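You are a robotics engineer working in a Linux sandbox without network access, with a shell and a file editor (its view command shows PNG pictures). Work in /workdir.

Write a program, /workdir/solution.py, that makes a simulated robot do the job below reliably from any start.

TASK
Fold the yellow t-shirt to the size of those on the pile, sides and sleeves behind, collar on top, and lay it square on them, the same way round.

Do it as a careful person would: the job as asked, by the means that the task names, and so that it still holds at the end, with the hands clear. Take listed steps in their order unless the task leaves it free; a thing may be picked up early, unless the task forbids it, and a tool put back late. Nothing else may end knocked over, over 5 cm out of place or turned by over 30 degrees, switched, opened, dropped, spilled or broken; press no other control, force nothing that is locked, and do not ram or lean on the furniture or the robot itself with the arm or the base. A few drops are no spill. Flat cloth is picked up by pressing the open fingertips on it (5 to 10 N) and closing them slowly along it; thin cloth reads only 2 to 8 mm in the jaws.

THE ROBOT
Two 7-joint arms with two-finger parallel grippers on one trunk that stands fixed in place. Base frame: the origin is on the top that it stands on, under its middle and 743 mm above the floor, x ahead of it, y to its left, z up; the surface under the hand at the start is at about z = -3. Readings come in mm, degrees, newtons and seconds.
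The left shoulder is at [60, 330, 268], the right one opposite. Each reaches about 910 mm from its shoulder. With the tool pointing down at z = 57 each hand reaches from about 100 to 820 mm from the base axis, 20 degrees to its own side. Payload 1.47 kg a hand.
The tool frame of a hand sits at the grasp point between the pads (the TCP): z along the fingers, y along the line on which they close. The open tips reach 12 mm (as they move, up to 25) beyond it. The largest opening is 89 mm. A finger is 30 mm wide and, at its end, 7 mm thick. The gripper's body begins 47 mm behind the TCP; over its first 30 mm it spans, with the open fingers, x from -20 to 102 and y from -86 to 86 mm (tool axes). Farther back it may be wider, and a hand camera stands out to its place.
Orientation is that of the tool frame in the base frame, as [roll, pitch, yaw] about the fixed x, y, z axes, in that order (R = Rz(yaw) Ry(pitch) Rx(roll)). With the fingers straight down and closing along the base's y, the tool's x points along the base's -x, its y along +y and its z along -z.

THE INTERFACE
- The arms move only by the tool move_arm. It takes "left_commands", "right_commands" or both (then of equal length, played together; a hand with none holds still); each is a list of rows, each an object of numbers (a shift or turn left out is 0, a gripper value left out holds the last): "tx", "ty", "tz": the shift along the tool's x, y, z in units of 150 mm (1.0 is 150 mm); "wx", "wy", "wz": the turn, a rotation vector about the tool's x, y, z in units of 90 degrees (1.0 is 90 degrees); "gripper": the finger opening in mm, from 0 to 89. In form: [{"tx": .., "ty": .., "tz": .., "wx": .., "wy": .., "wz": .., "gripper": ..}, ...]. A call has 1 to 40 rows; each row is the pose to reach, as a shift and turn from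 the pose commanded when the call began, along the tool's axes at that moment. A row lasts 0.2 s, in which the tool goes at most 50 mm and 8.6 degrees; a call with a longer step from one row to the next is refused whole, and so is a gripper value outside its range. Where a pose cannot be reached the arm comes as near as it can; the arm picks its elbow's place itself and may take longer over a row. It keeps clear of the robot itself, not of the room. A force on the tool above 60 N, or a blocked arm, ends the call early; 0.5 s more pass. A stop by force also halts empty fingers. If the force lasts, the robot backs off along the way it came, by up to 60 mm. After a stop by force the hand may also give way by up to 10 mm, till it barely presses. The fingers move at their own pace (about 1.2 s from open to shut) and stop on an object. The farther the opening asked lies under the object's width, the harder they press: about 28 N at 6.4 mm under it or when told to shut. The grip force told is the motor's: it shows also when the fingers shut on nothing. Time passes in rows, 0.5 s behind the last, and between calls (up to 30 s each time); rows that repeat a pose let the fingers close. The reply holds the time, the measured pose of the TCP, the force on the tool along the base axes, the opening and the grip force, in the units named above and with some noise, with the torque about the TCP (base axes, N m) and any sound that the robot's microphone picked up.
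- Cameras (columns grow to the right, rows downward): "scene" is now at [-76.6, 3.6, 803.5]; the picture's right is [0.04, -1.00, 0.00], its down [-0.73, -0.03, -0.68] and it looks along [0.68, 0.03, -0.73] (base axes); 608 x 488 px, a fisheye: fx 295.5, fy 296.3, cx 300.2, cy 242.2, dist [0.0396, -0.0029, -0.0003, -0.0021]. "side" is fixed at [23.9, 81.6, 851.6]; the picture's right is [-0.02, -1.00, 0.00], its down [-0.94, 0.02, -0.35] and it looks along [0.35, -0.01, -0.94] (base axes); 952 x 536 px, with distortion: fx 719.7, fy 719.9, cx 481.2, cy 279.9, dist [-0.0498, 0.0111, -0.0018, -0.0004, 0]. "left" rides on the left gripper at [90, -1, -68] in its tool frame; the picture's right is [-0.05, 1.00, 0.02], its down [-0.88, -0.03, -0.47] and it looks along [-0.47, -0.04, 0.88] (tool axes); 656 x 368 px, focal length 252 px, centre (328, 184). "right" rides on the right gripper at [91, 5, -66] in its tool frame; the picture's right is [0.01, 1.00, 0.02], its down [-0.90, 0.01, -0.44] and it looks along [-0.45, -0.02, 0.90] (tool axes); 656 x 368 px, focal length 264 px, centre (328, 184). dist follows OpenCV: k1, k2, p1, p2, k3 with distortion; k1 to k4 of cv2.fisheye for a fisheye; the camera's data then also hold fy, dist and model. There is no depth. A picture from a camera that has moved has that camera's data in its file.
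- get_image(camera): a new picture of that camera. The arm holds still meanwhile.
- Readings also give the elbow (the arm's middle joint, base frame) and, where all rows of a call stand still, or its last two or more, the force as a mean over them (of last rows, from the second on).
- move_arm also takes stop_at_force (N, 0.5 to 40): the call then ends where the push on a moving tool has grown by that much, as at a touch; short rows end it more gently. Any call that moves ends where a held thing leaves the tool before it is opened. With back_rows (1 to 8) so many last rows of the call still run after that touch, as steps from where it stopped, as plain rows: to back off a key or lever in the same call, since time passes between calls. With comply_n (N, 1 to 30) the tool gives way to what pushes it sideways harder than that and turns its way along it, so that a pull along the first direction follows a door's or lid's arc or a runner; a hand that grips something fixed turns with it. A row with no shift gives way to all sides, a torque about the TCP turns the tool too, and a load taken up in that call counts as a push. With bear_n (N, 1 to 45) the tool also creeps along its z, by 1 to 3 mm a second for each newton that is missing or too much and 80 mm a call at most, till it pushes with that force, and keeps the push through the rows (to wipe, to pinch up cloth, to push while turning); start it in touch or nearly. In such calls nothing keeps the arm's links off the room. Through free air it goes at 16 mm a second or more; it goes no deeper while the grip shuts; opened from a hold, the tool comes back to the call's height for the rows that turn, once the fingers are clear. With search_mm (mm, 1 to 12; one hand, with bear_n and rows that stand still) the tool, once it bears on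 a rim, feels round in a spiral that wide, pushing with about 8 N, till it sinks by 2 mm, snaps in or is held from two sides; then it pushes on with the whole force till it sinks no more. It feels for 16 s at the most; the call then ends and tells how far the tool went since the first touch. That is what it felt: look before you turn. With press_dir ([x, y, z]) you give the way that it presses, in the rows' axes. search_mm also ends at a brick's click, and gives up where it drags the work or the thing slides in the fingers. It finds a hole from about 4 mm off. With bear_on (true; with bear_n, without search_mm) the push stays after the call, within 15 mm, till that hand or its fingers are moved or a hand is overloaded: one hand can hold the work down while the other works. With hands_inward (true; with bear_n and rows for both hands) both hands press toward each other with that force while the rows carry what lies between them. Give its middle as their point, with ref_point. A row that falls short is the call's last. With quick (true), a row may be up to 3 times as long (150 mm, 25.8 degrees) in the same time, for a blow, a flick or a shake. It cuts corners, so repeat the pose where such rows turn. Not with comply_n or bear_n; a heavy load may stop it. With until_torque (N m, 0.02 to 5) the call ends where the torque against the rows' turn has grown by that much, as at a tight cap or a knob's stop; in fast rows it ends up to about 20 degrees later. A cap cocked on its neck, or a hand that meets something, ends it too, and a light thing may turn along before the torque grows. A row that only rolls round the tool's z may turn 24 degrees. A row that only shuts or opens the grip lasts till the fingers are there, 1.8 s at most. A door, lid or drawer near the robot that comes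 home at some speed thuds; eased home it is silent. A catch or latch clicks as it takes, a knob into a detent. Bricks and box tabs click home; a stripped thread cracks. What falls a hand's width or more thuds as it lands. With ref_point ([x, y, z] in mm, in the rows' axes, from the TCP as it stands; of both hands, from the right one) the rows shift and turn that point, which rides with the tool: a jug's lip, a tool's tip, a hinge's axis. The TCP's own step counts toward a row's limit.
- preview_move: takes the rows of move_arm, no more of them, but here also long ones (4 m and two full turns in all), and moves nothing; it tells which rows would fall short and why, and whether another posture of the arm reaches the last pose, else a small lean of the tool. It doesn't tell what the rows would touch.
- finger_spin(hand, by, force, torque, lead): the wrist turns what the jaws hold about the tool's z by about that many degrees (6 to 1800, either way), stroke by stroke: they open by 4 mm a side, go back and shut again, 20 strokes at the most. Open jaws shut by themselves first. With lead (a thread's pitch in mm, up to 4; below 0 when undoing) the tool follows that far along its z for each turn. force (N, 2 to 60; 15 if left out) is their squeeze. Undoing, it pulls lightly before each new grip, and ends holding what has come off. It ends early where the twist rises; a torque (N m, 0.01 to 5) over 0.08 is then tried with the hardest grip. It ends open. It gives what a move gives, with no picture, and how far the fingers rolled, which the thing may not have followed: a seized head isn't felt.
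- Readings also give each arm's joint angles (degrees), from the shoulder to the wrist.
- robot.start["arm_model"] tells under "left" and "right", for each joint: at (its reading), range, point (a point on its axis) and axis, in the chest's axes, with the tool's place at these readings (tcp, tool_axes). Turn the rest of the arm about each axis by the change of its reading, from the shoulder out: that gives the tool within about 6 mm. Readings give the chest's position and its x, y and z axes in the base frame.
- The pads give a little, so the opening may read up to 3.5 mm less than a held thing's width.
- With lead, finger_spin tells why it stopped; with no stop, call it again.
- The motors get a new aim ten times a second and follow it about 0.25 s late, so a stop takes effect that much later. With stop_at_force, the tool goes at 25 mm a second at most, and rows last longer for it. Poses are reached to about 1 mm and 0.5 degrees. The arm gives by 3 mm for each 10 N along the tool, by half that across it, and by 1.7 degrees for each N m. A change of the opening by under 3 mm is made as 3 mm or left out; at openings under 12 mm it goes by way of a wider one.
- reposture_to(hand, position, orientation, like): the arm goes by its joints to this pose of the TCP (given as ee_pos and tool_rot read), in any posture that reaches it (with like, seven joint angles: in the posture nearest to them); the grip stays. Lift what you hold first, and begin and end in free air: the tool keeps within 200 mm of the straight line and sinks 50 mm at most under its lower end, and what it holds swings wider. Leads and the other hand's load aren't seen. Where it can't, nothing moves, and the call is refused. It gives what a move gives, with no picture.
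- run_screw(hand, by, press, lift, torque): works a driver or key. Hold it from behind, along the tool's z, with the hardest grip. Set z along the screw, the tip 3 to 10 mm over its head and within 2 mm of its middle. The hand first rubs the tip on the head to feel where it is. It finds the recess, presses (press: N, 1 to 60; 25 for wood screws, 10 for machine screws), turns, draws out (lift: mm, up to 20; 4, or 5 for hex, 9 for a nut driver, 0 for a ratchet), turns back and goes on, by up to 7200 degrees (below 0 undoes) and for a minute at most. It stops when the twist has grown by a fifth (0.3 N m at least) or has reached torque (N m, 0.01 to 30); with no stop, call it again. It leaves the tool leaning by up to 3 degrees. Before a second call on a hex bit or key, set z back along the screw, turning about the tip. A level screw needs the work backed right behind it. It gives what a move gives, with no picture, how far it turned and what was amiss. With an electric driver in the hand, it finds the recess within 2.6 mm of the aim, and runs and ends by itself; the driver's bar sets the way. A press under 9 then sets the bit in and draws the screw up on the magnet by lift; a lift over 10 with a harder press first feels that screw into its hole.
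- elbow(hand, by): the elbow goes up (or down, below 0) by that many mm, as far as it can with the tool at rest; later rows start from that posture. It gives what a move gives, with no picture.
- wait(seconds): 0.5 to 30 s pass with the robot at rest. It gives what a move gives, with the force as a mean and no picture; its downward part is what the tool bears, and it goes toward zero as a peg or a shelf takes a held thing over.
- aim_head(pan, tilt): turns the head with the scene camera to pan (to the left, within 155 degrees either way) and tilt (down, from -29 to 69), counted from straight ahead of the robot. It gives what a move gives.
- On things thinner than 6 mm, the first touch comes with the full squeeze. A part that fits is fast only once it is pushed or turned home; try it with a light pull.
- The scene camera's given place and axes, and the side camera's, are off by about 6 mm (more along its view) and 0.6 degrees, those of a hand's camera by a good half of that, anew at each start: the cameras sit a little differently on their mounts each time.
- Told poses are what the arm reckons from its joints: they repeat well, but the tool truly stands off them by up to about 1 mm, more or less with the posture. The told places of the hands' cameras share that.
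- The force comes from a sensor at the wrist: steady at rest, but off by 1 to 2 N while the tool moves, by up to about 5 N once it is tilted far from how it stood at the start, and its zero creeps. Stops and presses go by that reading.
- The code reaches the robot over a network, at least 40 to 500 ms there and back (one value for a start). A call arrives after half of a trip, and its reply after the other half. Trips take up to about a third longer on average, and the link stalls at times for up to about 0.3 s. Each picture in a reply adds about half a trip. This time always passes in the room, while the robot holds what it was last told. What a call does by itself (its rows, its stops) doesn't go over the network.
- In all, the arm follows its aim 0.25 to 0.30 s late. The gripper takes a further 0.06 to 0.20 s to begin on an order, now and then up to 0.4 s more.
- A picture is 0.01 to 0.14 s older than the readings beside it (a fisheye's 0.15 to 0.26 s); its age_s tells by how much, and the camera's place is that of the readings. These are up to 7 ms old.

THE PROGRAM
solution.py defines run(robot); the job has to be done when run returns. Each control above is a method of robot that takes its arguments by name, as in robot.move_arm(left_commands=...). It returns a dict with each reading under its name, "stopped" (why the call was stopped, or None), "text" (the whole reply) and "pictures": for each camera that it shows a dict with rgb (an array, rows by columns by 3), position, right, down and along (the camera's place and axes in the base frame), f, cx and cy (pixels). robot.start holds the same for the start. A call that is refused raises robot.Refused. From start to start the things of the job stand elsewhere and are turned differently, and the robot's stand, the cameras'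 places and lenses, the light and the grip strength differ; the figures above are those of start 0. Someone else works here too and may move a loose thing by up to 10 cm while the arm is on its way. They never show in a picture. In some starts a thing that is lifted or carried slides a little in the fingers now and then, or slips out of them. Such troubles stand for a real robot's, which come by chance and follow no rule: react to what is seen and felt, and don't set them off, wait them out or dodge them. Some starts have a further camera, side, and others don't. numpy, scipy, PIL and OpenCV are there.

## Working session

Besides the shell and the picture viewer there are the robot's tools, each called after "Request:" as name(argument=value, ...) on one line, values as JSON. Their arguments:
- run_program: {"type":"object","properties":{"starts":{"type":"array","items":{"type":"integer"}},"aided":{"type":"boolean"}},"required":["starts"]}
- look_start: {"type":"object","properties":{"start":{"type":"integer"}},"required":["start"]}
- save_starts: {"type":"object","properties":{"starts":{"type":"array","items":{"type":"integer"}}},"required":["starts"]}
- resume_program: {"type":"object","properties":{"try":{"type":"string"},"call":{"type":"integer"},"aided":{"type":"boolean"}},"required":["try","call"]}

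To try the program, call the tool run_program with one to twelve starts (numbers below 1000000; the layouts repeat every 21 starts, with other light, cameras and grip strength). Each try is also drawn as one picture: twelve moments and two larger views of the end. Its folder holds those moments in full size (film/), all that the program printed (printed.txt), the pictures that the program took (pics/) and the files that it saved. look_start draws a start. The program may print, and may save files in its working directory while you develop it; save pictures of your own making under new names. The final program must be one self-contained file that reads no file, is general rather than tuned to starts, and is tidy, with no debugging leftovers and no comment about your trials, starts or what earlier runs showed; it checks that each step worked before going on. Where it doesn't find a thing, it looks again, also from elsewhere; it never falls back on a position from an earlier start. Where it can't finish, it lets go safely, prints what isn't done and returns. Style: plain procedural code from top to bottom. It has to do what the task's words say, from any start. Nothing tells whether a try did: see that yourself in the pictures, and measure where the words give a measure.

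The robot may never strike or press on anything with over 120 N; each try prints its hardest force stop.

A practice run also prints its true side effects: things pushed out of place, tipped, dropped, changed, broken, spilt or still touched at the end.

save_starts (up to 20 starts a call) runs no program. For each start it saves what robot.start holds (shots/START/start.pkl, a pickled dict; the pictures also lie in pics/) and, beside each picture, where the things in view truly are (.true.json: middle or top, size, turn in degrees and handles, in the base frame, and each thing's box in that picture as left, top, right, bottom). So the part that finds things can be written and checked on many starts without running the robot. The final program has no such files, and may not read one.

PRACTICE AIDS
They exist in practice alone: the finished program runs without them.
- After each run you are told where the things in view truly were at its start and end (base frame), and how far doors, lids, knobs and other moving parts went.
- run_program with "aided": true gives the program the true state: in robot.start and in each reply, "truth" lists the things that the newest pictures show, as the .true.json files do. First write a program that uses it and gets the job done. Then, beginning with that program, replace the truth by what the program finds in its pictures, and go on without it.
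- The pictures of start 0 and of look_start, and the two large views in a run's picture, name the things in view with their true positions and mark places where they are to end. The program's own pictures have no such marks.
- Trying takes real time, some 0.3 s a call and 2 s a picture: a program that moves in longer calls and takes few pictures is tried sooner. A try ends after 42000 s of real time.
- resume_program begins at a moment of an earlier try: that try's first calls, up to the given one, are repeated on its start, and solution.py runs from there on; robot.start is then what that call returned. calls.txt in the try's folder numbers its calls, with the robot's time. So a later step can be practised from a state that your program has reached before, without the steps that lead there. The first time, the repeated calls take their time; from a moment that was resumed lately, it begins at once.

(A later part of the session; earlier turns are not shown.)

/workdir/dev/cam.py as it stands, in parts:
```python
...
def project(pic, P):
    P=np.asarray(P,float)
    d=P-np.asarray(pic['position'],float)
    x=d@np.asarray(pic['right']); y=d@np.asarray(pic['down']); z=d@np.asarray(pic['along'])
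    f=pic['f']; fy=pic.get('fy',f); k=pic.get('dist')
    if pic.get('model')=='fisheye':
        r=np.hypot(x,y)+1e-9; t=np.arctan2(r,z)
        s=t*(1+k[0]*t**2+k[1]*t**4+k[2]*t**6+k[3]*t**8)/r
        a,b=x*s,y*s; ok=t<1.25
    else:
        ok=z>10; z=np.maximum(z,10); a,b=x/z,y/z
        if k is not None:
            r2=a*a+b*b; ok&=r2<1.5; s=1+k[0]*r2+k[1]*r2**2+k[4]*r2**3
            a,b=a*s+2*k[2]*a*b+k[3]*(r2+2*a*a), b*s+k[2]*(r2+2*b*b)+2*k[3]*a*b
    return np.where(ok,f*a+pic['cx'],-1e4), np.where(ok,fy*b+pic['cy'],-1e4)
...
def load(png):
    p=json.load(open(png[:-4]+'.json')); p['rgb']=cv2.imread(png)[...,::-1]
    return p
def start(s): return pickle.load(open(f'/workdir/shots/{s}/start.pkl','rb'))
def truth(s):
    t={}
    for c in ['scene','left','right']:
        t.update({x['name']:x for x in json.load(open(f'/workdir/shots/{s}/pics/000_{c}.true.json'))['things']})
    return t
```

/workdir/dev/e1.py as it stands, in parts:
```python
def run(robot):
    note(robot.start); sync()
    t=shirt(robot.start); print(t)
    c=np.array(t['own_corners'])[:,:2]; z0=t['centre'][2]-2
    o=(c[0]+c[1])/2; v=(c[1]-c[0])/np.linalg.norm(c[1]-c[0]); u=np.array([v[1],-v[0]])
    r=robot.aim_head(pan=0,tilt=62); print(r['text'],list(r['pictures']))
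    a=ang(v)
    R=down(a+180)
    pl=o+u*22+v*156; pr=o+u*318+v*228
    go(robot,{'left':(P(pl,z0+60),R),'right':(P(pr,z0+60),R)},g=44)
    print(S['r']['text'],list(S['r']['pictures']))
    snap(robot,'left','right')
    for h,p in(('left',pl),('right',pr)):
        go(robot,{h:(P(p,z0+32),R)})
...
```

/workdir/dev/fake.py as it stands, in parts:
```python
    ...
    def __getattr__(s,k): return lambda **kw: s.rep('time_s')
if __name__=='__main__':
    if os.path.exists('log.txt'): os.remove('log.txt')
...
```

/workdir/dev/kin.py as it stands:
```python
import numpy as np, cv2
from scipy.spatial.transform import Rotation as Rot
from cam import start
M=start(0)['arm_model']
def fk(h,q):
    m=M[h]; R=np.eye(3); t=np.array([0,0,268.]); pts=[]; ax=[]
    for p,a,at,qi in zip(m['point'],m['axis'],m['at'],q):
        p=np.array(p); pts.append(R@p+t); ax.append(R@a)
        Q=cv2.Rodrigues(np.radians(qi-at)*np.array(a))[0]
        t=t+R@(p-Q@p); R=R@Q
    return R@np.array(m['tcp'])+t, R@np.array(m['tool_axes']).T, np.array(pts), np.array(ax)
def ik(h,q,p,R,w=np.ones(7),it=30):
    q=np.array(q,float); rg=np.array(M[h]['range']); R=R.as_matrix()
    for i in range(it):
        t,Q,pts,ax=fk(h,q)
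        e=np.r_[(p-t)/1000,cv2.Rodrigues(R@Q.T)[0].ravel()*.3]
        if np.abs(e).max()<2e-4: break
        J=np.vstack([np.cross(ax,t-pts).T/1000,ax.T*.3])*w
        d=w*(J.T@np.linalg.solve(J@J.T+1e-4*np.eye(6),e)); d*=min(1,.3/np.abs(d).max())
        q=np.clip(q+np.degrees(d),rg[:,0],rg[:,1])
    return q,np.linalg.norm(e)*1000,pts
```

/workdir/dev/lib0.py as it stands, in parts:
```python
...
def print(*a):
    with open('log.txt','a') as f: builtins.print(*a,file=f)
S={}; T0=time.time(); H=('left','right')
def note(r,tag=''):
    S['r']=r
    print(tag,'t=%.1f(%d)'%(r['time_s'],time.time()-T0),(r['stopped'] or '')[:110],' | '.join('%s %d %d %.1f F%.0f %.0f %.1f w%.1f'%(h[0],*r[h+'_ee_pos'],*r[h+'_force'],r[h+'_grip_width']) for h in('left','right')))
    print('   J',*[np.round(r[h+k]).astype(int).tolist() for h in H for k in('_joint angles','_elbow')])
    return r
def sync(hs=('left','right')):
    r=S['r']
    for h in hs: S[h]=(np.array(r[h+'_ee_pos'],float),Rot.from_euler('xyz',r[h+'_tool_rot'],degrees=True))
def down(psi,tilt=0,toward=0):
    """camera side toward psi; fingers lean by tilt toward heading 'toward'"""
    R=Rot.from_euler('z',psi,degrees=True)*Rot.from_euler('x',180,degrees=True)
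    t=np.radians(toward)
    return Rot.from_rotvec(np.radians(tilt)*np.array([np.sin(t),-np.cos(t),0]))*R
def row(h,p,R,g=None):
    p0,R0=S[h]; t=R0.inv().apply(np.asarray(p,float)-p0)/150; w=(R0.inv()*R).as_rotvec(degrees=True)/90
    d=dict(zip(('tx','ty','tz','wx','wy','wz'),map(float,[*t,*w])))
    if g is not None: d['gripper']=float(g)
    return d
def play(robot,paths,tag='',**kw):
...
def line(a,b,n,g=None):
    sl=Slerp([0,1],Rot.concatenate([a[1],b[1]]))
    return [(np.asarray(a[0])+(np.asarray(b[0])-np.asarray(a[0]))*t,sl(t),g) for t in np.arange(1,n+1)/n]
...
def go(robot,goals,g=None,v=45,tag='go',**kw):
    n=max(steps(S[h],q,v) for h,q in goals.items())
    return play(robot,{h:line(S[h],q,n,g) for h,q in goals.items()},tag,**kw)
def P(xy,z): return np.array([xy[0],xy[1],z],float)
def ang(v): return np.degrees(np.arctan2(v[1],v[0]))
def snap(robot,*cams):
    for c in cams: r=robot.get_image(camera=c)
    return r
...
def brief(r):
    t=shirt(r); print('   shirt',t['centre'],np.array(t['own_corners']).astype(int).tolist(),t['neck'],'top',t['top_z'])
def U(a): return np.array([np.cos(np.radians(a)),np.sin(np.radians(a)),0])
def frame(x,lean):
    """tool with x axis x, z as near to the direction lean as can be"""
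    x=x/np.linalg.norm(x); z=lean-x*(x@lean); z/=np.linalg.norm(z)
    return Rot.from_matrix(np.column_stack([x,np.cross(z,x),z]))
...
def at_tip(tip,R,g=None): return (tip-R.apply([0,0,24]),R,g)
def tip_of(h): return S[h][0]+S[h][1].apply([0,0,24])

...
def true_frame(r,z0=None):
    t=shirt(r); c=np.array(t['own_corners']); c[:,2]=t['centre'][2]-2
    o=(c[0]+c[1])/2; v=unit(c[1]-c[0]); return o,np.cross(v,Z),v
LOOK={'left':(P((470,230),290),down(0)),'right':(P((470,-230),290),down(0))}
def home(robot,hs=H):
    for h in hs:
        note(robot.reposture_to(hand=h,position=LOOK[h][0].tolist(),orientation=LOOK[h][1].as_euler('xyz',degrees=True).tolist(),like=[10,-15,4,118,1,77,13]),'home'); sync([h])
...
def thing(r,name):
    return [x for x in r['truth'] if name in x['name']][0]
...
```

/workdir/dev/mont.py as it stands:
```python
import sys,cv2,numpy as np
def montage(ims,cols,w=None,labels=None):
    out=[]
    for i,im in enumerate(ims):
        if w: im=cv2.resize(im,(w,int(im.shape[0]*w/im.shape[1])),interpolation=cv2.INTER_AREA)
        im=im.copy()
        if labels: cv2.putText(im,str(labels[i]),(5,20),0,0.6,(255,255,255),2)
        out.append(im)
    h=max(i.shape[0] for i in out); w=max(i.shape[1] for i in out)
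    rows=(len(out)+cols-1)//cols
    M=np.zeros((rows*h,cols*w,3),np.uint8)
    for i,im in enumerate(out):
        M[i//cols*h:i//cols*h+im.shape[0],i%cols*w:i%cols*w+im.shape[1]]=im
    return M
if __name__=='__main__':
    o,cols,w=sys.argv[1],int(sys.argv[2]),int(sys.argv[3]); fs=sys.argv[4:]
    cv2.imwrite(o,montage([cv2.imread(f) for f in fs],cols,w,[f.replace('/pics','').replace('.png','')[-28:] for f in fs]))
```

```bash
cd /workdir/dev; cat > e5.py <<'EOF'
def over(p,psi,k=18):
    R=frame(U(psi)*np.cos(np.radians(k))+Z*np.sin(np.radians(k)),-Z)
    return (p-R.apply([90,0,-68]),R)
def run2(robot):
    note(robot.start); sync()
    robot.aim_head(pan=0,tilt=62)
    home(robot); snap(robot,'left','right'); r=snap(robot,'scene')
    pile=thing(r,'red'); pc=P(pile['centre'],pile['foot_top_z'][1])
    o,u,v=true_frame(r)
    b=ang(pc-np.array([60,330,0]))
    go(robot,{'left':over(pc+Z*330,b+110)}); snap(robot,'left')
    go(robot,{'left':at_tip(pc+U(b)*50+Z*50,down(b+90))},g=30)
    play(robot,{'left':[(S['left'][0]-Z*d,S['left'][1],None) for d in range(10,90,10)]},'touch',stop_at_force=3)
    print('pile top',pc,'tip',tip_of('left'))
    go(robot,{'left':at_tip(pc+U(b)*50+Z*150,down(b+90))})
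    go(robot,{'left':LOOK['left']})
    if abs(pc[0]-411)<1:
        for h,psi,pts in (('right',58,[(x,y) for x in (140,170,200,230) for y in range(-220,-60,15)]),('left',-90,[(x,y) for x in (200,230,260,290) for y in range(300,130,-20)])):
            for x,y in pts:
                a=at_tip(P((x,y),70),down(psi))
                t=robot.preview_move(**{h+'_commands':[row(h,*q) for q in line(S[h],a,8)+[at_tip(P((x,y),0),down(psi))]]})['text']
                print(h,x,y,'r=%.0f'%np.hypot(x-60,abs(y)-330),t[:200].replace('\n',' '))
EOF
cat lib0.py e5.py > ../solution.py
```

```text
(no output)
```

Request:
run_program(starts=[42,43,44,45,46,47,48,49,50,51,52], aided=true)

```text
start 42: the program ran to its end; ended at 31 s after 92 calls; force stops 0; side effects: none; picture: runs/009_start42/film.png
truly, at the start (base frame, mm): yellow t-shirt middle [273.0, 17.0, -1.0], its own corners (two of the hem, then the upper outer ends) [[81.0, 227.0, -2.0], [411.0, 267.0, -1.0], [537.0, -67.0, -1.0], [36.0, -126.0, 0.0]], the middle of its top edge [297.0, -184.0, -2.0], 100% lying open; folded red t-shirt middle [411.0, 396.0, 28.0], turned 103.0 degrees; folded grey t-shirt middle [401.0, 384.0, 7.0], turned 100.0 degrees; shallow box middle [323.0, -403.0, 27.0], turned 136.0 degrees
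truly, at the end (base frame, mm): yellow t-shirt middle [273.0, 17.0, -1.0], its own corners (two of the hem, then the upper outer ends) [[81.0, 227.0, -2.0], [411.0, 267.0, -1.0], [537.0, -67.0, -1.0], [36.0, -126.0, 0.0]], the middle of its top edge [297.0, -184.0, -2.0], 100% lying open; folded red t-shirt middle [411.0, 396.0, 28.0], turned 103.0 degrees; folded grey t-shirt middle [401.0, 384.0, 7.0], turned 100.0 degrees; shallow box middle [323.0, -403.0, 27.0], turned 136.0 degrees

start 43: the program ran to its end; ended at 27 s after 12 calls; force stops 0; side effects: none; picture: runs/009_start43/film.png
truly, at the start (base frame, mm): yellow t-shirt middle [294.0, -56.0, -6.0], its own corners (two of the hem, then the upper outer ends) [[141.0, 185.0, -7.0], [473.0, 166.0, -6.0], [539.0, -185.0, -6.0], [35.0, -155.0, -6.0]], the middle of its top edge [282.0, -258.0, -7.0], 100% lying open; folded red t-shirt middle [400.0, 322.0, 23.0], turned 91.0 degrees; folded grey t-shirt middle [388.0, 317.0, 2.0], turned 89.0 degrees; shallow box middle [294.0, -457.0, 22.0], turned 39.0 degrees
truly, at the end (base frame, mm): yellow t-shirt middle [294.0, -56.0, -6.0], its own corners (two of the hem, then the upper outer ends) [[141.0, 185.0, -7.0], [473.0, 166.0, -6.0], [539.0, -185.0, -6.0], [35.0, -155.0, -6.0]], the middle of its top edge [282.0, -258.0, -7.0], 100% lying open; folded red t-shirt middle [400.0, 322.0, 23.0], turned 91.0 degrees; folded grey t-shirt middle [388.0, 317.0, 2.0], turned 89.0 degrees; shallow box middle [294.0, -457.0, 22.0], turned 39.0 degrees

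start 44: the program ran to its end; ended at 27 s after 12 calls; force stops 0; side effects: none; picture: runs/009_start44/film.png
truly, at the start (base frame, mm): yellow t-shirt middle [266.0, -44.0, -3.0], its own corners (two of the hem, then the upper outer ends) [[34.0, 122.0, -3.0], [350.0, 228.0, -3.0], [541.0, -73.0, -2.0], [63.0, -233.0, -2.0]], the middle of its top edge [330.0, -237.0, -3.0], 100% lying open; folded red t-shirt middle [276.0, 415.0, 26.0], turned 90.0 degrees; folded grey t-shirt middle [266.0, 413.0, 5.0], turned 87.0 degrees; shallow box middle [323.0, -478.0, 25.0], turned 99.0 degrees
truly, at the end (base frame, mm): yellow t-shirt middle [266.0, -44.0, -3.0], its own corners (two of the hem, then the upper outer ends) [[34.0, 122.0, -3.0], [350.0, 228.0, -3.0], [541.0, -73.0, -2.0], [63.0, -233.0, -2.0]], the middle of its top edge [330.0, -237.0, -3.0], 100% lying open; folded red t-shirt middle [276.0, 415.0, 26.0], turned 90.0 degrees; folded grey t-shirt middle [266.0, 413.0, 5.0], turned 87.0 degrees; shallow box middle [323.0, -478.0, 25.0], turned 99.0 degrees

start 45: the program ran to its end; ended at 23 s after 12 calls; force stops 0; side effects: none; picture: runs/009_start45/film.png
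truly, at the start (base frame, mm): yellow t-shirt middle [279.0, 13.0, 0.0], its own corners (two of the hem, then the upper outer ends) [[73.0, 211.0, 0.0], [401.0, 271.0, 0.0], [547.0, -54.0, 1.0], [51.0, -145.0, 1.0]], the middle of its top edge [315.0, -186.0, 0.0], 100% lying open; folded red t-shirt middle [306.0, 454.0, 29.0], turned 129.0 degrees; folded grey t-shirt middle [302.0, 448.0, 8.0], turned 127.0 degrees; shallow box middle [339.0, -472.0, 28.0], turned 90.0 degrees
truly, at the end (base frame, mm): yellow t-shirt middle [279.0, 13.0, 0.0], its own corners (two of the hem, then the upper outer ends) [[73.0, 211.0, 0.0], [401.0, 271.0, 0.0], [547.0, -54.0, 1.0], [51.0, -145.0, 1.0]], the middle of its top edge [315.0, -186.0, 0.0], 100% lying open; folded red t-shirt middle [306.0, 454.0, 29.0], turned 129.0 degrees; shallow box middle [339.0, -472.0, 28.0], turned 90.0 degrees; folded grey t-shirt middle [302.0, 448.0, 8.0], turned 127.0 degrees

start 46: the program ran to its end; ended at 25 s after 12 calls; force stops 0; side effects: none; picture: runs/009_start46/film.png
truly, at the start (base frame, mm): yellow t-shirt middle [279.0, -59.0, -6.0], its own corners (two of the hem, then the upper outer ends) [[101.0, 164.0, -6.0], [434.0, 181.0, -6.0], [537.0, -161.0, -5.0], [33.0, -186.0, -5.0]], the middle of its top edge [289.0, -261.0, -6.0], 100% lying open; folded red t-shirt middle [289.0, 400.0, 23.0], turned 86.0 degrees; folded grey t-shirt middle [278.0, 403.0, 2.0], turned 83.0 degrees; shallow box middle [322.0, -472.0, 22.0], turned 45.0 degrees
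truly, at the end (base frame, mm): yellow t-shirt middle [279.0, -59.0, -6.0], its own corners (two of the hem, then the upper outer ends) [[101.0, 164.0, -6.0], [434.0, 181.0, -6.0], [537.0, -161.0, -5.0], [33.0, -186.0, -5.0]], the middle of its top edge [289.0, -261.0, -6.0], 100% lying open; folded red t-shirt middle [289.0, 400.0, 23.0], turned 86.0 degrees; folded grey t-shirt middle [278.0, 403.0, 2.0], turned 83.0 degrees; shallow box middle [322.0, -472.0, 22.0], turned 45.0 degrees

start 47: the program ran to its end; ended at 26 s after 12 calls; force stops 0; side effects: none; picture: runs/009_start47/film.png
truly, at the start (base frame, mm): yellow t-shirt middle [276.0, -64.0, -5.0], its own corners (two of the hem, then the upper outer ends) [[93.0, 155.0, -5.0], [425.0, 180.0, -5.0], [536.0, -159.0, -4.0], [33.0, -196.0, -4.0]], the middle of its top edge [291.0, -266.0, -5.0], 100% lying open; shallow box middle [321.0, -473.0, 23.0], turned 50.0 degrees; folded red t-shirt middle [292.0, 389.0, 24.0], turned 116.0 degrees; folded grey t-shirt middle [284.0, 381.0, 3.0], turned 114.0 degrees
truly, at the end (base frame, mm): yellow t-shirt middle [276.0, -64.0, -5.0], its own corners (two of the hem, then the upper outer ends) [[93.0, 155.0, -5.0], [425.0, 180.0, -5.0], [536.0, -159.0, -4.0], [33.0, -196.0, -4.0]], the middle of its top edge [291.0, -266.0, -5.0], 100% lying open; folded red t-shirt middle [292.0, 389.0, 24.0], turned 116.0 degrees; folded grey t-shirt middle [284.0, 381.0, 3.0], turned 114.0 degrees; shallow box middle [321.0, -473.0, 23.0], turned 50.0 degrees

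start 48: the program ran to its end; ended at 23 s after 12 calls; force stops 0; side effects: none; picture: runs/009_start48/film.png
truly, at the start (base frame, mm): yellow t-shirt middle [289.0, -36.0, 0.0], its own corners (two of the hem, then the upper outer ends) [[133.0, 202.0, 0.0], [465.0, 188.0, 0.0], [536.0, -161.0, 1.0], [32.0, -140.0, 1.0]], the middle of its top edge [281.0, -239.0, 0.0], 100% lying open; shallow box middle [324.0, -490.0, 28.0], turned 98.0 degrees; folded red t-shirt middle [289.0, 369.0, 29.0], turned 83.0 degrees; folded grey t-shirt middle [279.0, 372.0, 8.0], turned 81.0 degrees
truly, at the end (base frame, mm): yellow t-shirt middle [289.0, -36.0, 0.0], its own corners (two of the hem, then the upper outer ends) [[133.0, 202.0, 0.0], [465.0, 188.0, 0.0], [536.0, -161.0, 1.0], [32.0, -140.0, 1.0]], the middle of its top edge [281.0, -239.0, 0.0], 100% lying open; folded red t-shirt middle [289.0, 369.0, 29.0], turned 83.0 degrees; folded grey t-shirt middle [279.0, 372.0, 8.0], turned 81.0 degrees; shallow box middle [324.0, -490.0, 28.0], turned 98.0 degrees

start 49: the program ran to its end; ended at 23 s after 12 calls; force stops 0; side effects: none; picture: runs/009_start49/film.png
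truly, at the start (base frame, mm): yellow t-shirt middle [323.0, -20.0, 2.0], its own corners (two of the hem, then the upper outer ends) [[145.0, 204.0, 1.0], [478.0, 219.0, 2.0], [580.0, -123.0, 2.0], [76.0, -146.0, 2.0]], the middle of its top edge [332.0, -223.0, 1.0], 100% lying open; folded red t-shirt middle [267.0, 391.0, 30.0], turned 100.0 degrees; folded grey t-shirt middle [255.0, 382.0, 9.0], turned 97.0 degrees; shallow box middle [351.0, -418.0, 29.0], turned 71.0 degrees
truly, at the end (base frame, mm): yellow t-shirt middle [323.0, -20.0, 2.0], its own corners (two of the hem, then the upper outer ends) [[145.0, 204.0, 1.0], [478.0, 219.0, 2.0], [580.0, -123.0, 2.0], [76.0, -146.0, 2.0]], the middle of its top edge [332.0, -223.0, 1.0], 100% lying open; shallow box middle [351.0, -418.0, 29.0], turned 71.0 degrees; folded red t-shirt middle [267.0, 391.0, 30.0], turned 100.0 degrees; folded grey t-shirt middle [255.0, 382.0, 9.0], turned 97.0 degrees

start 50: the program ran to its end; ended at 24 s after 12 calls; force stops 0; side effects: none; picture: runs/009_start50/film.png
truly, at the start (base frame, mm): yellow t-shirt middle [314.0, -21.0, 0.0], its own corners (two of the hem, then the upper outer ends) [[111.0, 180.0, 0.0], [439.0, 235.0, 0.0], [581.0, -93.0, 1.0], [84.0, -176.0, 1.0]], the middle of its top edge [347.0, -221.0, 0.0], 100% lying open; folded red t-shirt middle [354.0, 407.0, 29.0], turned 101.0 degrees; folded grey t-shirt middle [343.0, 395.0, 8.0], turned 98.0 degrees; shallow box middle [291.0, -496.0, 28.0], turned 99.0 degrees
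truly, at the end (base frame, mm): yellow t-shirt middle [314.0, -21.0, 0.0], its own corners (two of the hem, then the upper outer ends) [[111.0, 180.0, 0.0], [439.0, 235.0, 0.0], [581.0, -93.0, 1.0], [84.0, -176.0, 1.0]], the middle of its top edge [347.0, -221.0, 0.0], 100% lying open; folded red t-shirt middle [354.0, 407.0, 29.0], turned 101.0 degrees; folded grey t-shirt middle [343.0, 395.0, 8.0], turned 98.0 degrees; shallow box middle [291.0, -496.0, 28.0], turned 99.0 degrees

start 51: the program ran to its end; ended at 26 s after 12 calls; force stops 0; side effects: none; picture: runs/009_start51/film.png
truly, at the start (base frame, mm): yellow t-shirt middle [316.0, 33.0, 2.0], its own corners (two of the hem, then the upper outer ends) [[146.0, 262.0, 1.0], [479.0, 267.0, 2.0], [570.0, -78.0, 2.0], [66.0, -86.0, 2.0]], the middle of its top edge [320.0, -170.0, 1.0], 100% lying open; folded red t-shirt middle [417.0, 418.0, 31.0], turned 98.0 degrees; folded grey t-shirt middle [408.0, 413.0, 9.0], turned 95.0 degrees; shallow box middle [342.0, -441.0, 29.0], turned 106.0 degrees
truly, at the end (base frame, mm): yellow t-shirt middle [316.0, 33.0, 2.0], its own corners (two of the hem, then the upper outer ends) [[146.0, 262.0, 1.0], [479.0, 267.0, 2.0], [570.0, -78.0, 2.0], [66.0, -86.0, 2.0]], the middle of its top edge [320.0, -170.0, 1.0], 100% lying open; folded red t-shirt middle [417.0, 418.0, 31.0], turned 98.0 degrees; folded grey t-shirt middle [408.0, 413.0, 9.0], turned 95.0 degrees; shallow box middle [342.0, -441.0, 29.0], turned 106.0 degrees

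start 52: the program ran to its end; ended at 23 s after 12 calls; force stops 0; side effects: none; picture: runs/009_start52/film.png
truly, at the start (base frame, mm): yellow t-shirt middle [286.0, -53.0, -5.0], its own corners (two of the hem, then the upper outer ends) [[132.0, 188.0, -5.0], [465.0, 170.0, -5.0], [532.0, -181.0, -4.0], [28.0, -153.0, -4.0]], the middle of its top edge [275.0, -255.0, -5.0], 100% lying open; folded red t-shirt middle [283.0, 357.0, 24.0], turned 105.0 degrees; folded grey t-shirt middle [274.0, 347.0, 3.0], turned 102.0 degrees; shallow box middle [297.0, -446.0, 23.0], turned 62.0 degrees
truly, at the end (base frame, mm): yellow t-shirt middle [286.0, -53.0, -5.0], its own corners (two of the hem, then the upper outer ends) [[132.0, 188.0, -5.0], [465.0, 170.0, -5.0], [532.0, -181.0, -4.0], [28.0, -153.0, -4.0]], the middle of its top edge [275.0, -255.0, -5.0], 100% lying open; folded red t-shirt middle [283.0, 357.0, 24.0], turned 105.0 degrees; folded grey t-shirt middle [274.0, 347.0, 3.0], turned 102.0 degrees; shallow box middle [297.0, -446.0, 23.0], turned 62.0 degrees
```

Request:
run_program(starts=[53,54,55,56,57,58,59,60,61,62], aided=true)

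```text
start 53: the program ran to its end; ended at 26 s after 12 calls; force stops 0; side effects: none; picture: runs/010_start53/film.png
truly, at the start (base frame, mm): yellow t-shirt middle [296.0, -49.0, -2.0], its own corners (two of the hem, then the upper outer ends) [[112.0, 169.0, -2.0], [444.0, 195.0, -2.0], [557.0, -144.0, -1.0], [54.0, -183.0, -1.0]], the middle of its top edge [312.0, -251.0, -2.0], 100% lying open; folded red t-shirt middle [364.0, 346.0, 27.0], turned 110.0 degrees; folded grey t-shirt middle [356.0, 334.0, 6.0], turned 107.0 degrees
truly, at the end (base frame, mm): yellow t-shirt middle [296.0, -49.0, -2.0], its own corners (two of the hem, then the upper outer ends) [[112.0, 169.0, -2.0], [444.0, 195.0, -2.0], [557.0, -144.0, -1.0], [54.0, -183.0, -1.0]], the middle of its top edge [312.0, -251.0, -2.0], 100% lying open; folded red t-shirt middle [364.0, 346.0, 27.0], turned 110.0 degrees; folded grey t-shirt middle [356.0, 334.0, 6.0], turned 107.0 degrees; shallow box middle [273.0, -520.0, 26.0], turned 101.0 degrees

start 54: the program ran to its end; ended at 27 s after 12 calls; force stops 0; side effects: none; picture: runs/010_start54/film.png
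truly, at the start (base frame, mm): yellow t-shirt middle [297.0, -25.0, -4.0], its own corners (two of the hem, then the upper outer ends) [[99.0, 181.0, -5.0], [429.0, 228.0, -4.0], [563.0, -103.0, -4.0], [63.0, -174.0, -4.0]], the middle of its top edge [325.0, -225.0, -5.0], 100% lying open; folded red t-shirt middle [353.0, 407.0, 25.0], turned 90.0 degrees; folded grey t-shirt middle [343.0, 406.0, 3.0], turned 88.0 degrees; shallow box middle [287.0, -521.0, 23.0], turned 81.0 degrees
truly, at the end (base frame, mm): yellow t-shirt middle [297.0, -25.0, -4.0], its own corners (two of the hem, then the upper outer ends) [[99.0, 181.0, -5.0], [429.0, 228.0, -4.0], [563.0, -103.0, -4.0], [63.0, -174.0, -4.0]], the middle of its top edge [325.0, -225.0, -5.0], 100% lying open; folded red t-shirt middle [353.0, 407.0, 25.0], turned 90.0 degrees; folded grey t-shirt middle [343.0, 406.0, 3.0], turned 88.0 degrees; shallow box middle [287.0, -521.0, 23.0], turned 81.0 degrees

start 55: the program ran to its end; ended at 26 s after 12 calls; force stops 0; side effects: none; picture: runs/010_start55/film.png
truly, at the start (base frame, mm): yellow t-shirt middle [309.0, -56.0, -5.0], its own corners (two of the hem, then the upper outer ends) [[133.0, 168.0, -5.0], [466.0, 182.0, -5.0], [566.0, -160.0, -4.0], [62.0, -182.0, -4.0]], the middle of its top edge [318.0, -259.0, -5.0], 100% lying open; folded red t-shirt middle [302.0, 391.0, 24.0], turned 96.0 degrees; folded grey t-shirt middle [291.0, 382.0, 3.0], turned 94.0 degrees; shallow box middle [287.0, -497.0, 23.0], turned 106.0 degrees
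truly, at the end (base frame, mm): yellow t-shirt middle [309.0, -56.0, -5.0], its own corners (two of the hem, then the upper outer ends) [[133.0, 168.0, -5.0], [466.0, 182.0, -5.0], [566.0, -160.0, -4.0], [62.0, -182.0, -4.0]], the middle of its top edge [318.0, -259.0, -5.0], 100% lying open; folded red t-shirt middle [302.0, 391.0, 24.0], turned 96.0 degrees; folded grey t-shirt middle [290.0, 382.0, 3.0], turned 94.0 degrees; shallow box middle [287.0, -497.0, 23.0], turned 106.0 degrees

start 56: the program ran to its end; ended at 28 s after 12 calls; force stops 0; side effects: none; picture: runs/010_start56/film.png
truly, at the start (base frame, mm): yellow t-shirt middle [279.0, -27.0, -5.0], its own corners (two of the hem, then the upper outer ends) [[100.0, 196.0, -6.0], [433.0, 214.0, -5.0], [537.0, -128.0, -5.0], [33.0, -154.0, -5.0]], the middle of its top edge [290.0, -229.0, -6.0], 100% lying open; shallow box middle [309.0, -480.0, 23.0], turned 75.0 degrees; folded red t-shirt middle [385.0, 376.0, 24.0], turned 87.0 degrees; folded grey t-shirt middle [375.0, 379.0, 3.0], turned 84.0 degrees
truly, at the end (base frame, mm): yellow t-shirt middle [279.0, -27.0, -5.0], its own corners (two of the hem, then the upper outer ends) [[100.0, 196.0, -6.0], [433.0, 214.0, -5.0], [537.0, -128.0, -5.0], [33.0, -154.0, -5.0]], the middle of its top edge [290.0, -229.0, -6.0], 100% lying open; folded red t-shirt middle [385.0, 376.0, 24.0], turned 87.0 degrees; folded grey t-shirt middle [375.0, 379.0, 3.0], turned 84.0 degrees; shallow box middle [309.0, -480.0, 23.0], turned 75.0 degrees

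start 57: the program ran to its end; ended at 24 s after 12 calls; force stops 0; side effects: none; picture: runs/010_start57/film.png
truly, at the start (base frame, mm): yellow t-shirt middle [294.0, -41.0, -1.0], its own corners (two of the hem, then the upper outer ends) [[66.0, 131.0, -2.0], [384.0, 230.0, -1.0], [569.0, -75.0, -1.0], [87.0, -225.0, -1.0]], the middle of its top edge [354.0, -234.0, -2.0], 100% lying open; folded red t-shirt middle [310.0, 405.0, 28.0], turned 101.0 degrees; folded grey t-shirt middle [299.0, 396.0, 7.0], turned 99.0 degrees; shallow box middle [350.0, -393.0, 27.0], turned 81.0 degrees
truly, at the end (base frame, mm): yellow t-shirt middle [294.0, -41.0, -1.0], its own corners (two of the hem, then the upper outer ends) [[66.0, 131.0, -2.0], [384.0, 230.0, -1.0], [569.0, -75.0, -1.0], [87.0, -225.0, -1.0]], the middle of its top edge [354.0, -234.0, -2.0], 100% lying open; shallow box middle [350.0, -393.0, 27.0], turned 81.0 degrees; folded red t-shirt middle [310.0, 405.0, 28.0], turned 101.0 degrees; folded grey t-shirt middle [298.0, 396.0, 7.0], turned 99.0 degrees

start 58: the program ran to its end; ended at 24 s after 12 calls; force stops 0; side effects: none; picture: runs/010_start58/film.png
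truly, at the start (base frame, mm): yellow t-shirt middle [297.0, -78.0, -1.0], its own corners (two of the hem, then the upper outer ends) [[129.0, 154.0, -2.0], [462.0, 155.0, -1.0], [549.0, -191.0, 0.0], [45.0, -193.0, -1.0]], the middle of its top edge [298.0, -280.0, -2.0], 100% lying open; shallow box middle [293.0, -497.0, 27.0], turned 74.0 degrees; folded red t-shirt middle [303.0, 389.0, 28.0], turned 120.0 degrees; folded grey t-shirt middle [298.0, 384.0, 7.0], turned 117.0 degrees
truly, at the end (base frame, mm): yellow t-shirt middle [297.0, -78.0, -1.0], its own corners (two of the hem, then the upper outer ends) [[129.0, 154.0, -2.0], [462.0, 155.0, -1.0], [549.0, -191.0, 0.0], [45.0, -193.0, -1.0]], the middle of its top edge [298.0, -280.0, -2.0], 100% lying open; folded red t-shirt middle [303.0, 389.0, 28.0], turned 120.0 degrees; folded grey t-shirt middle [298.0, 384.0, 7.0], turned 117.0 degrees; shallow box middle [293.0, -497.0, 27.0], turned 74.0 degrees

start 59: the program ran to its end; ended at 26 s after 12 calls; force stops 0; side effects: none; picture: runs/010_start59/film.png
truly, at the start (base frame, mm): yellow t-shirt middle [328.0, -70.0, -4.0], its own corners (two of the hem, then the upper outer ends) [[169.0, 167.0, -5.0], [502.0, 156.0, -4.0], [577.0, -193.0, -4.0], [72.0, -177.0, -4.0]], the middle of its top edge [322.0, -273.0, -5.0], 100% lying open; folded red t-shirt middle [366.0, 409.0, 25.0], turned 125.0 degrees; folded grey t-shirt middle [361.0, 404.0, 4.0], turned 123.0 degrees; shallow box middle [361.0, -454.0, 24.0], turned 120.0 degrees
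truly, at the end (base frame, mm): yellow t-shirt middle [328.0, -70.0, -4.0], its own corners (two of the hem, then the upper outer ends) [[169.0, 167.0, -5.0], [502.0, 156.0, -4.0], [577.0, -193.0, -4.0], [72.0, -177.0, -4.0]], the middle of its top edge [322.0, -273.0, -5.0], 100% lying open; folded red t-shirt middle [366.0, 408.0, 25.0], turned 125.0 degrees; folded grey t-shirt middle [360.0, 403.0, 4.0], turned 123.0 degrees; shallow box middle [361.0, -454.0, 24.0], turned 120.0 degrees

start 60: the program ran to its end; ended at 24 s after 12 calls; force stops 0; side effects: none; picture: runs/010_start60/film.png
truly, at the start (base frame, mm): yellow t-shirt middle [298.0, -67.0, -4.0], its own corners (two of the hem, then the upper outer ends) [[168.0, 187.0, -5.0], [497.0, 138.0, -4.0], [531.0, -218.0, -4.0], [32.0, -143.0, -4.0]], the middle of its top edge [268.0, -267.0, -5.0], 100% lying open; folded red t-shirt middle [436.0, 327.0, 25.0], turned 64.0 degrees; folded grey t-shirt middle [426.0, 326.0, 4.0], turned 61.0 degrees
truly, at the end (base frame, mm): yellow t-shirt middle [298.0, -67.0, -4.0], its own corners (two of the hem, then the upper outer ends) [[168.0, 187.0, -5.0], [497.0, 138.0, -4.0], [531.0, -218.0, -4.0], [32.0, -143.0, -4.0]], the middle of its top edge [268.0, -267.0, -5.0], 100% lying open; folded red t-shirt middle [436.0, 327.0, 25.0], turned 64.0 degrees; folded grey t-shirt middle [426.0, 326.0, 4.0], turned 61.0 degrees

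start 61: the program ran to its end; ended at 24 s after 12 calls; force stops 0; side effects: none; picture: runs/010_start61/film.png
truly, at the start (base frame, mm): yellow t-shirt middle [280.0, -68.0, -1.0], its own corners (two of the hem, then the upper outer ends) [[84.0, 139.0, -2.0], [414.0, 184.0, -1.0], [545.0, -148.0, 0.0], [45.0, -215.0, 0.0]], the middle of its top edge [307.0, -269.0, -2.0], 100% lying open; shallow box middle [330.0, -453.0, 27.0], turned 41.0 degrees; folded red t-shirt middle [416.0, 399.0, 28.0], turned 115.0 degrees; folded grey t-shirt middle [409.0, 392.0, 7.0], turned 112.0 degrees
truly, at the end (base frame, mm): yellow t-shirt middle [280.0, -68.0, -1.0], its own corners (two of the hem, then the upper outer ends) [[84.0, 139.0, -2.0], [414.0, 184.0, -1.0], [545.0, -148.0, 0.0], [45.0, -215.0, 0.0]], the middle of its top edge [307.0, -269.0, -2.0], 100% lying open; folded red t-shirt middle [416.0, 399.0, 28.0], turned 115.0 degrees; folded grey t-shirt middle [409.0, 392.0, 7.0], turned 112.0 degrees; shallow box middle [330.0, -453.0, 27.0], turned 41.0 degrees

start 62: the program ran to its end; ended at 24 s after 12 calls; force stops 0; side effects: none; picture: runs/010_start62/film.png
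truly, at the start (base frame, mm): yellow t-shirt middle [276.0, -1.0, 0.0], its own corners (two of the hem, then the upper outer ends) [[107.0, 229.0, 0.0], [440.0, 233.0, 0.0], [530.0, -112.0, 1.0], [25.0, -118.0, 1.0]], the middle of its top edge [279.0, -203.0, 0.0], 100% lying open; folded red t-shirt middle [304.0, 371.0, 29.0], turned 63.0 degrees; folded grey t-shirt middle [295.0, 367.0, 8.0], turned 61.0 degrees
truly, at the end (base frame, mm): yellow t-shirt middle [276.0, -1.0, 0.0], its own corners (two of the hem, then the upper outer ends) [[107.0, 229.0, 0.0], [440.0, 233.0, 0.0], [530.0, -112.0, 1.0], [25.0, -118.0, 1.0]], the middle of its top edge [279.0, -203.0, 0.0], 100% lying open; folded red t-shirt middle [304.0, 371.0, 29.0], turned 63.0 degrees; folded grey t-shirt middle [295.0, 367.0, 8.0], turned 61.0 degrees; shallow box middle [304.0, -511.0, 28.0], turned 85.0 degrees
```

```bash
cd /workdir; grep -h "pile top" runs/009_*/log.txt runs/010_*/log.txt | head -8; grep -E "^(right|left) " runs/009_start42/log.txt | awk '{k=$1" "$2; ok=($5=="every"); if(k!=pk||ok!=pok) print substr($0,1,190); pk=k; pok=ok}'; ls runs/009_start43/pics | grep png; python3 dev/mont.py dev/m1.png 4 480 runs/009_*/pics/009_left.png runs/010_*/pics/009_left.png
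```

```text
pile top [411. 396.  38.] tip [459.84905296 404.3667887   38.10007311]
pile top [400. 322.  33.] tip [451.4859399  320.98155343  31.30029243]
pile top [276. 415.  37.] tip [323.71548791 432.96108061  34.50003655]
pile top [306. 454.  40.] tip [350.83764198 476.32515725  39.80014622]
pile top [289. 400.  33.] tip [336.07218923 414.04769565  34.30007311]
pile top [292. 389.  34.] tip [341.46938657 402.72187716  35.60032899]
pile top [289. 369.  39.] tip [337.07119324 377.56505531  40.00058486]
pile top [267. 391.  41.] tip [316.00470377 406.2323769   41.70036554]
right 140 -220 r=136 right hand would fall short: row 8, 9 (row 8: joint 2, 4 at its end (1 is at the shoulder); short by 10.0 mm and 1.0 degrees; another posture of the arm reaches the last
right 140 -160 r=188 every row is in reach
right 170 -220 r=156 right hand would fall short: row 9 (row 9: joint 2, 4 at its end (1 is at the shoulder); short by 52.0 mm and 0.0 degrees; another posture of the arm reaches the last po
right 170 -190 r=178 every row is in reach
right 200 -220 r=178 every row is in reach
right 230 -220 r=202 every row is in reach
left 200 300 r=143 left hand would fall short: row 9 (row 9: joint 2, 4 at its end (1 is at the shoulder); short by 69.0 mm and 0.0 degrees; no clear posture reaches the last pose from here;
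left 200 220 r=178 every row is in reach
left 230 300 r=173 left hand would fall short: row 9 (row 9: the arm would meet the robot's body; short by 8.0 mm and 0.0 degrees; another posture of the arm reaches the last pose)
left 230 280 r=177 every row is in reach
left 260 300 r=202 every row is in reach
left 290 300 r=232 every row is in reach
000_left.png
000_right.png
000_scene.png
000_side.png
005_left.png
006_right.png
008_scene.png
010_left.png
```

```bash
cd /workdir; python3 dev/mont.py dev/m1.png 5 400 runs/009_*/pics/010_left.png runs/010_*/pics/010_left.png; cd dev; python3 -c "
from kin import *
exec(open('lib0.py').read().replace('def print','def print_'))
for h,psi,pts in (('right',58,[(200,-100),(200,-140),(200,-170),(200,-200),(170,-170),(230,-220)]),('left',-90,[(290,200),(260,250),(240,260)])):
  for x,y in pts:
    q=[10,-15,4,118,1,77,13]; a=LOOK[h]; q,_,_=ik(h,q,*a); out=[]
    for z in (100,56,0):
        b=at_tip(P((x,y),z),down(psi))
        for p,R,_ in line(a,b,10): q,e,pp=ik(h,q,p,R)
        a=b; out.append((q.round().astype(int).tolist(),int(min(pp[2][0],pp[3][0])),round(e)))
    print(h,x,y,round(np.hypot(x-60,abs(y)-330)),out[0],out[2])
"
```

```text
right 200 -100 269 ([40, -34, 20, 164, 15, 49, -11], -64, 0) ([37, -10, 25, 169, 13, 21, -8], 17, 0)
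right 200 -140 236 ([40, -43, 16, 170, 13, 53, -15], -94, 0) ([39, -17, 20, 176, 16, 21, -15], -7, 0)
right 200 -170 213 ([39, -51, 12, 174, 11, 57, -18], -118, 0) ([40, -23, 15, 180, 15, 23, -19], -28, 0)
right 200 -200 191 ([36, -59, 9, 177, 8, 62, -22], -143, 0) ([31, -31, 25, 181, 28, 27, -31], -69, 34)
right 170 -170 194 ([43, -59, 15, 176, 15, 62, -14], -122, 0) ([40, -30, 30, 181, 33, 28, -21], -53, 22)
right 230 -220 202 ([30, -54, 4, 175, 4, 59, -28], -146, 0) ([30, -26, 6, 181, 7, 24, -29], -51, 17)
left 290 200 264 ([30, -34, -1, 165, 0, 48, -60], -80, 0) ([30, -11, -1, 171, 0, 20, -60], 13, 0)
left 260 250 215 ([27, -49, -6, 173, -6, 56, -64], -138, 0) ([26, -22, -8, 180, -8, 22, -64], -38, 0)
left 240 260 193 ([27, -58, -7, 177, -7, 61, -64], -162, 0) ([30, -30, -18, 181, -20, 26, -57], -66, 35)
```

View /workdir/dev/m1.png

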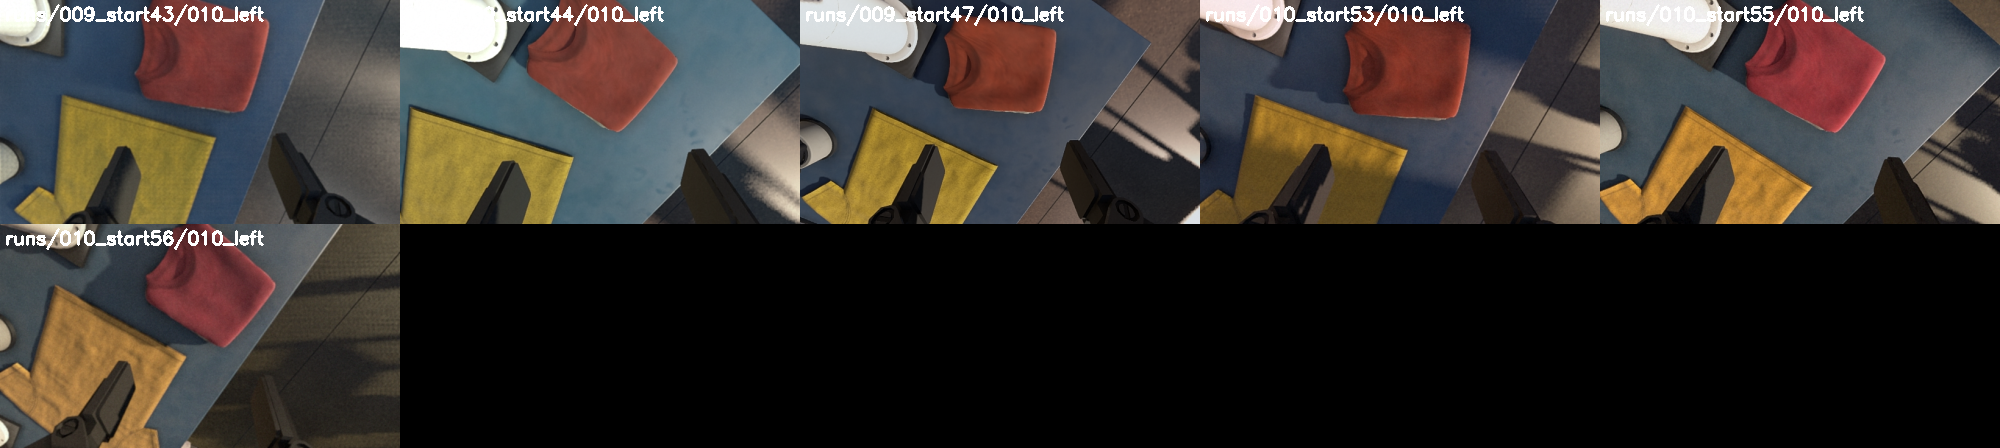

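```bash
cd /workdir/dev; ls ../runs/009_start45/pics; cat > stats.py <<'EOF'
from cam import *; import glob,re
from scipy.spatial.transform import Rotation as Rot
T={s:{**truth(s+21 if s<19 else s),**truth(s)} for s in range(21)}
def regions(s):
    t=T[s%21]; y=t['yellow t-shirt']; c=np.array(y['own_corners']); o=(c[0]+c[1])/2; v=(c[1]-c[0])/333; u=np.cross(v,[0,0,1])
    g=lambda a,b:[(i,j) for i in a for j in b]
    R={'shirt':[o+u*a+v*b for a,b in g(range(25,400,12),range(-140,141,12))]}
    for k,n,sz,z in(('red','folded red t-shirt',(55,80),1),('box','shallow box',(80,120),1)):
        p=t[n]; a=np.radians(p['yaw']); e=np.array([np.cos(a),np.sin(a),0]); f=np.array([-e[1],e[0],0])
        R[k]=[np.r_[p['centre'][:2],p['foot_top_z'][z]]+e*i+f*j for i,j in g(range(-sz[0],sz[0],8),range(-sz[1],sz[1],8))]
    R['table']=[o+u*a+v*b for a,b in g(range(0,220,8),[-230,-215,-200,195,205])]
    return R
if __name__=='__main__':
    fs=sorted(glob.glob('../runs/009_*/pics/*.png')+glob.glob('../runs/010_*/pics/*.png')+glob.glob('../shots/*/pics/*.png'))
    im=np.full((800,900,3),255,np.uint8); col={'shirt':(0,160,200),'red':(0,0,255),'box':(0,0,0),'table':(255,0,0)}
    for x in np.arange(-1,2.1,.5): cv2.line(im,(int(300+x*300),0),(int(300+x*300),800),(200,200,200)); cv2.putText(im,str(x),(int(300+x*300),12),0,.4,0)
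    for y in np.arange(-1,3.1,.5): cv2.line(im,(0,int(600-y*200)),(900,int(600-y*200)),(200,200,200)); cv2.putText(im,str(y),(0,int(600-y*200)),0,.4,0)
    for f in fs:
        if 'side' in f: continue
        s=int(re.search(r'(?:start|shots/)(\d+)',f).group(1)); p=load(f); rgb=cv2.GaussianBlur(p['rgb'].astype('f4'),(0,0),1)+8
        for k,P in regions(s).items():
            a,b=project(p,P); ok=(a>0)&(b>0)&(a<rgb.shape[1]-1)&(b<(rgb.shape[0]-1 if 'scene' in f else 200))
            if ok.sum()<40 or ('000_scene' in f): continue
            c=np.log(rgb[b[ok].astype(int),a[ok].astype(int)]); X=c[:,0]-c[:,1]; Y=c[:,1]-c[:,2]
            x=np.percentile(X,[10,50,90]); y=np.percentile(Y,[10,50,90])
            cv2.circle(im,(int(300+x[1]*300),int(600-y[1]*200)),3,col[k],1 if 'scene' in f else -1)
    cv2.imwrite('m1.png',im)
    for h in('left','right'):
        o=[]
        for s in range(40):
            r=start(s); p=r['pictures'][h]; R=Rot.from_euler('xyz',r[h+'_tool_rot'],degrees=True).inv(); a=R.apply(p['along'])
            o.append([*R.apply(p['position']-r[h+'_ee_pos']),np.degrees(np.arctan2(-a[0],a[2])),np.degrees(a[1]),p['f']])
        print(h,np.min(o,0).round(),np.max(o,0).round())
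EOF
python3 stats.py
```

```text
000_left.json
000_left.png
000_right.json
000_right.png
000_scene.json
000_scene.png
000_side.json
000_side.png
005_left.json
005_left.png
006_right.json
006_right.png
007_scene.json
007_scene.png
009_left.json
009_left.png
left [ 83.  -7. -68.  26.  -3. 250.] [ 95.   6. -62.  35.   4. 314.]
right [ 84.  -6. -70.  26.  -4. 252.] [ 95.   5. -63.  35.   4. 315.]
```

View /workdir/dev/m1.png

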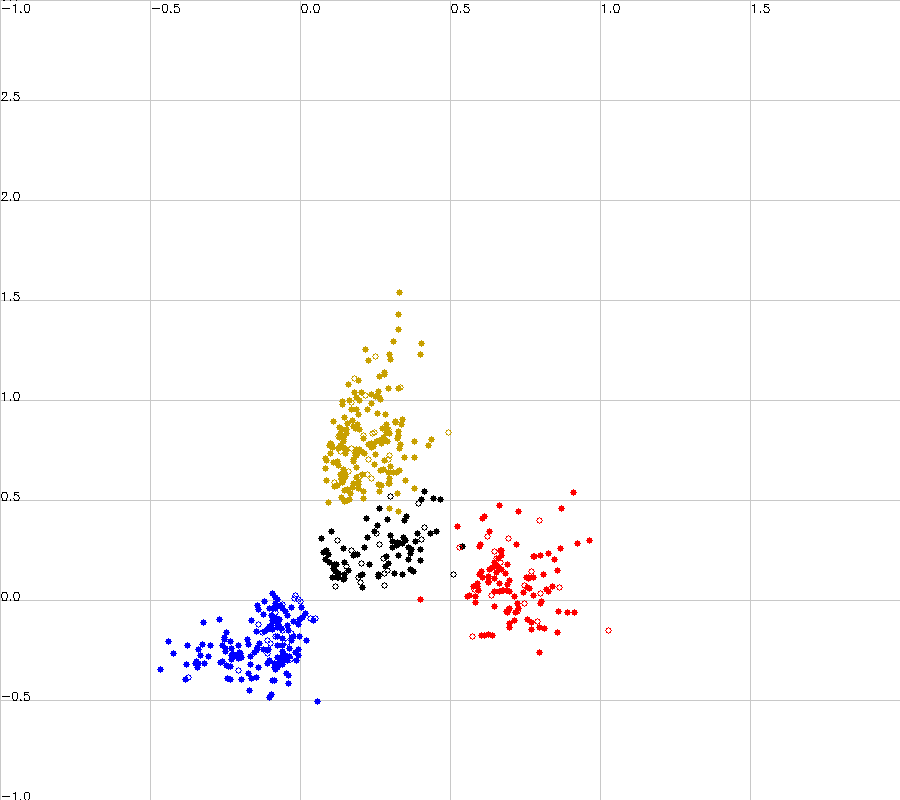

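```bash
cd /workdir/dev; python3 -c "
from stats import *; from mont import montage
ims=[];lab=[]
for d in sorted(glob.glob('../runs/009_*')+glob.glob('../runs/010_*')):
    s=int(d.split('start')[1]); f=sorted(glob.glob(d+'/pics/*left.png'))[-1]; p=load(f); t=T[s%21]['folded red t-shirt']
    a=np.radians(t['yaw']); e=np.array([np.cos(a),np.sin(a),0]); g=np.array([e[1],-e[0],0])
    I,J=np.meshgrid(np.arange(135,-135,-1.),np.arange(145,-145,-1.))
    P=np.r_[t['centre'][:2],t['foot_top_z'][1]-5]+I[...,None]*e+J[...,None]*g
    u,v=project(p,P); im=cv2.remap(np.ascontiguousarray(p['rgb'][...,::-1]),u.astype('f4'),v.astype('f4'),cv2.INTER_CUBIC)
    cv2.rectangle(im,(135-94,145-114),(135+94,145+114),(255,255,255),1); ims.append(im); lab.append(s)
cv2.imwrite('m1.png',montage(ims,7,None,lab))
"
```

```text
(no output)
```

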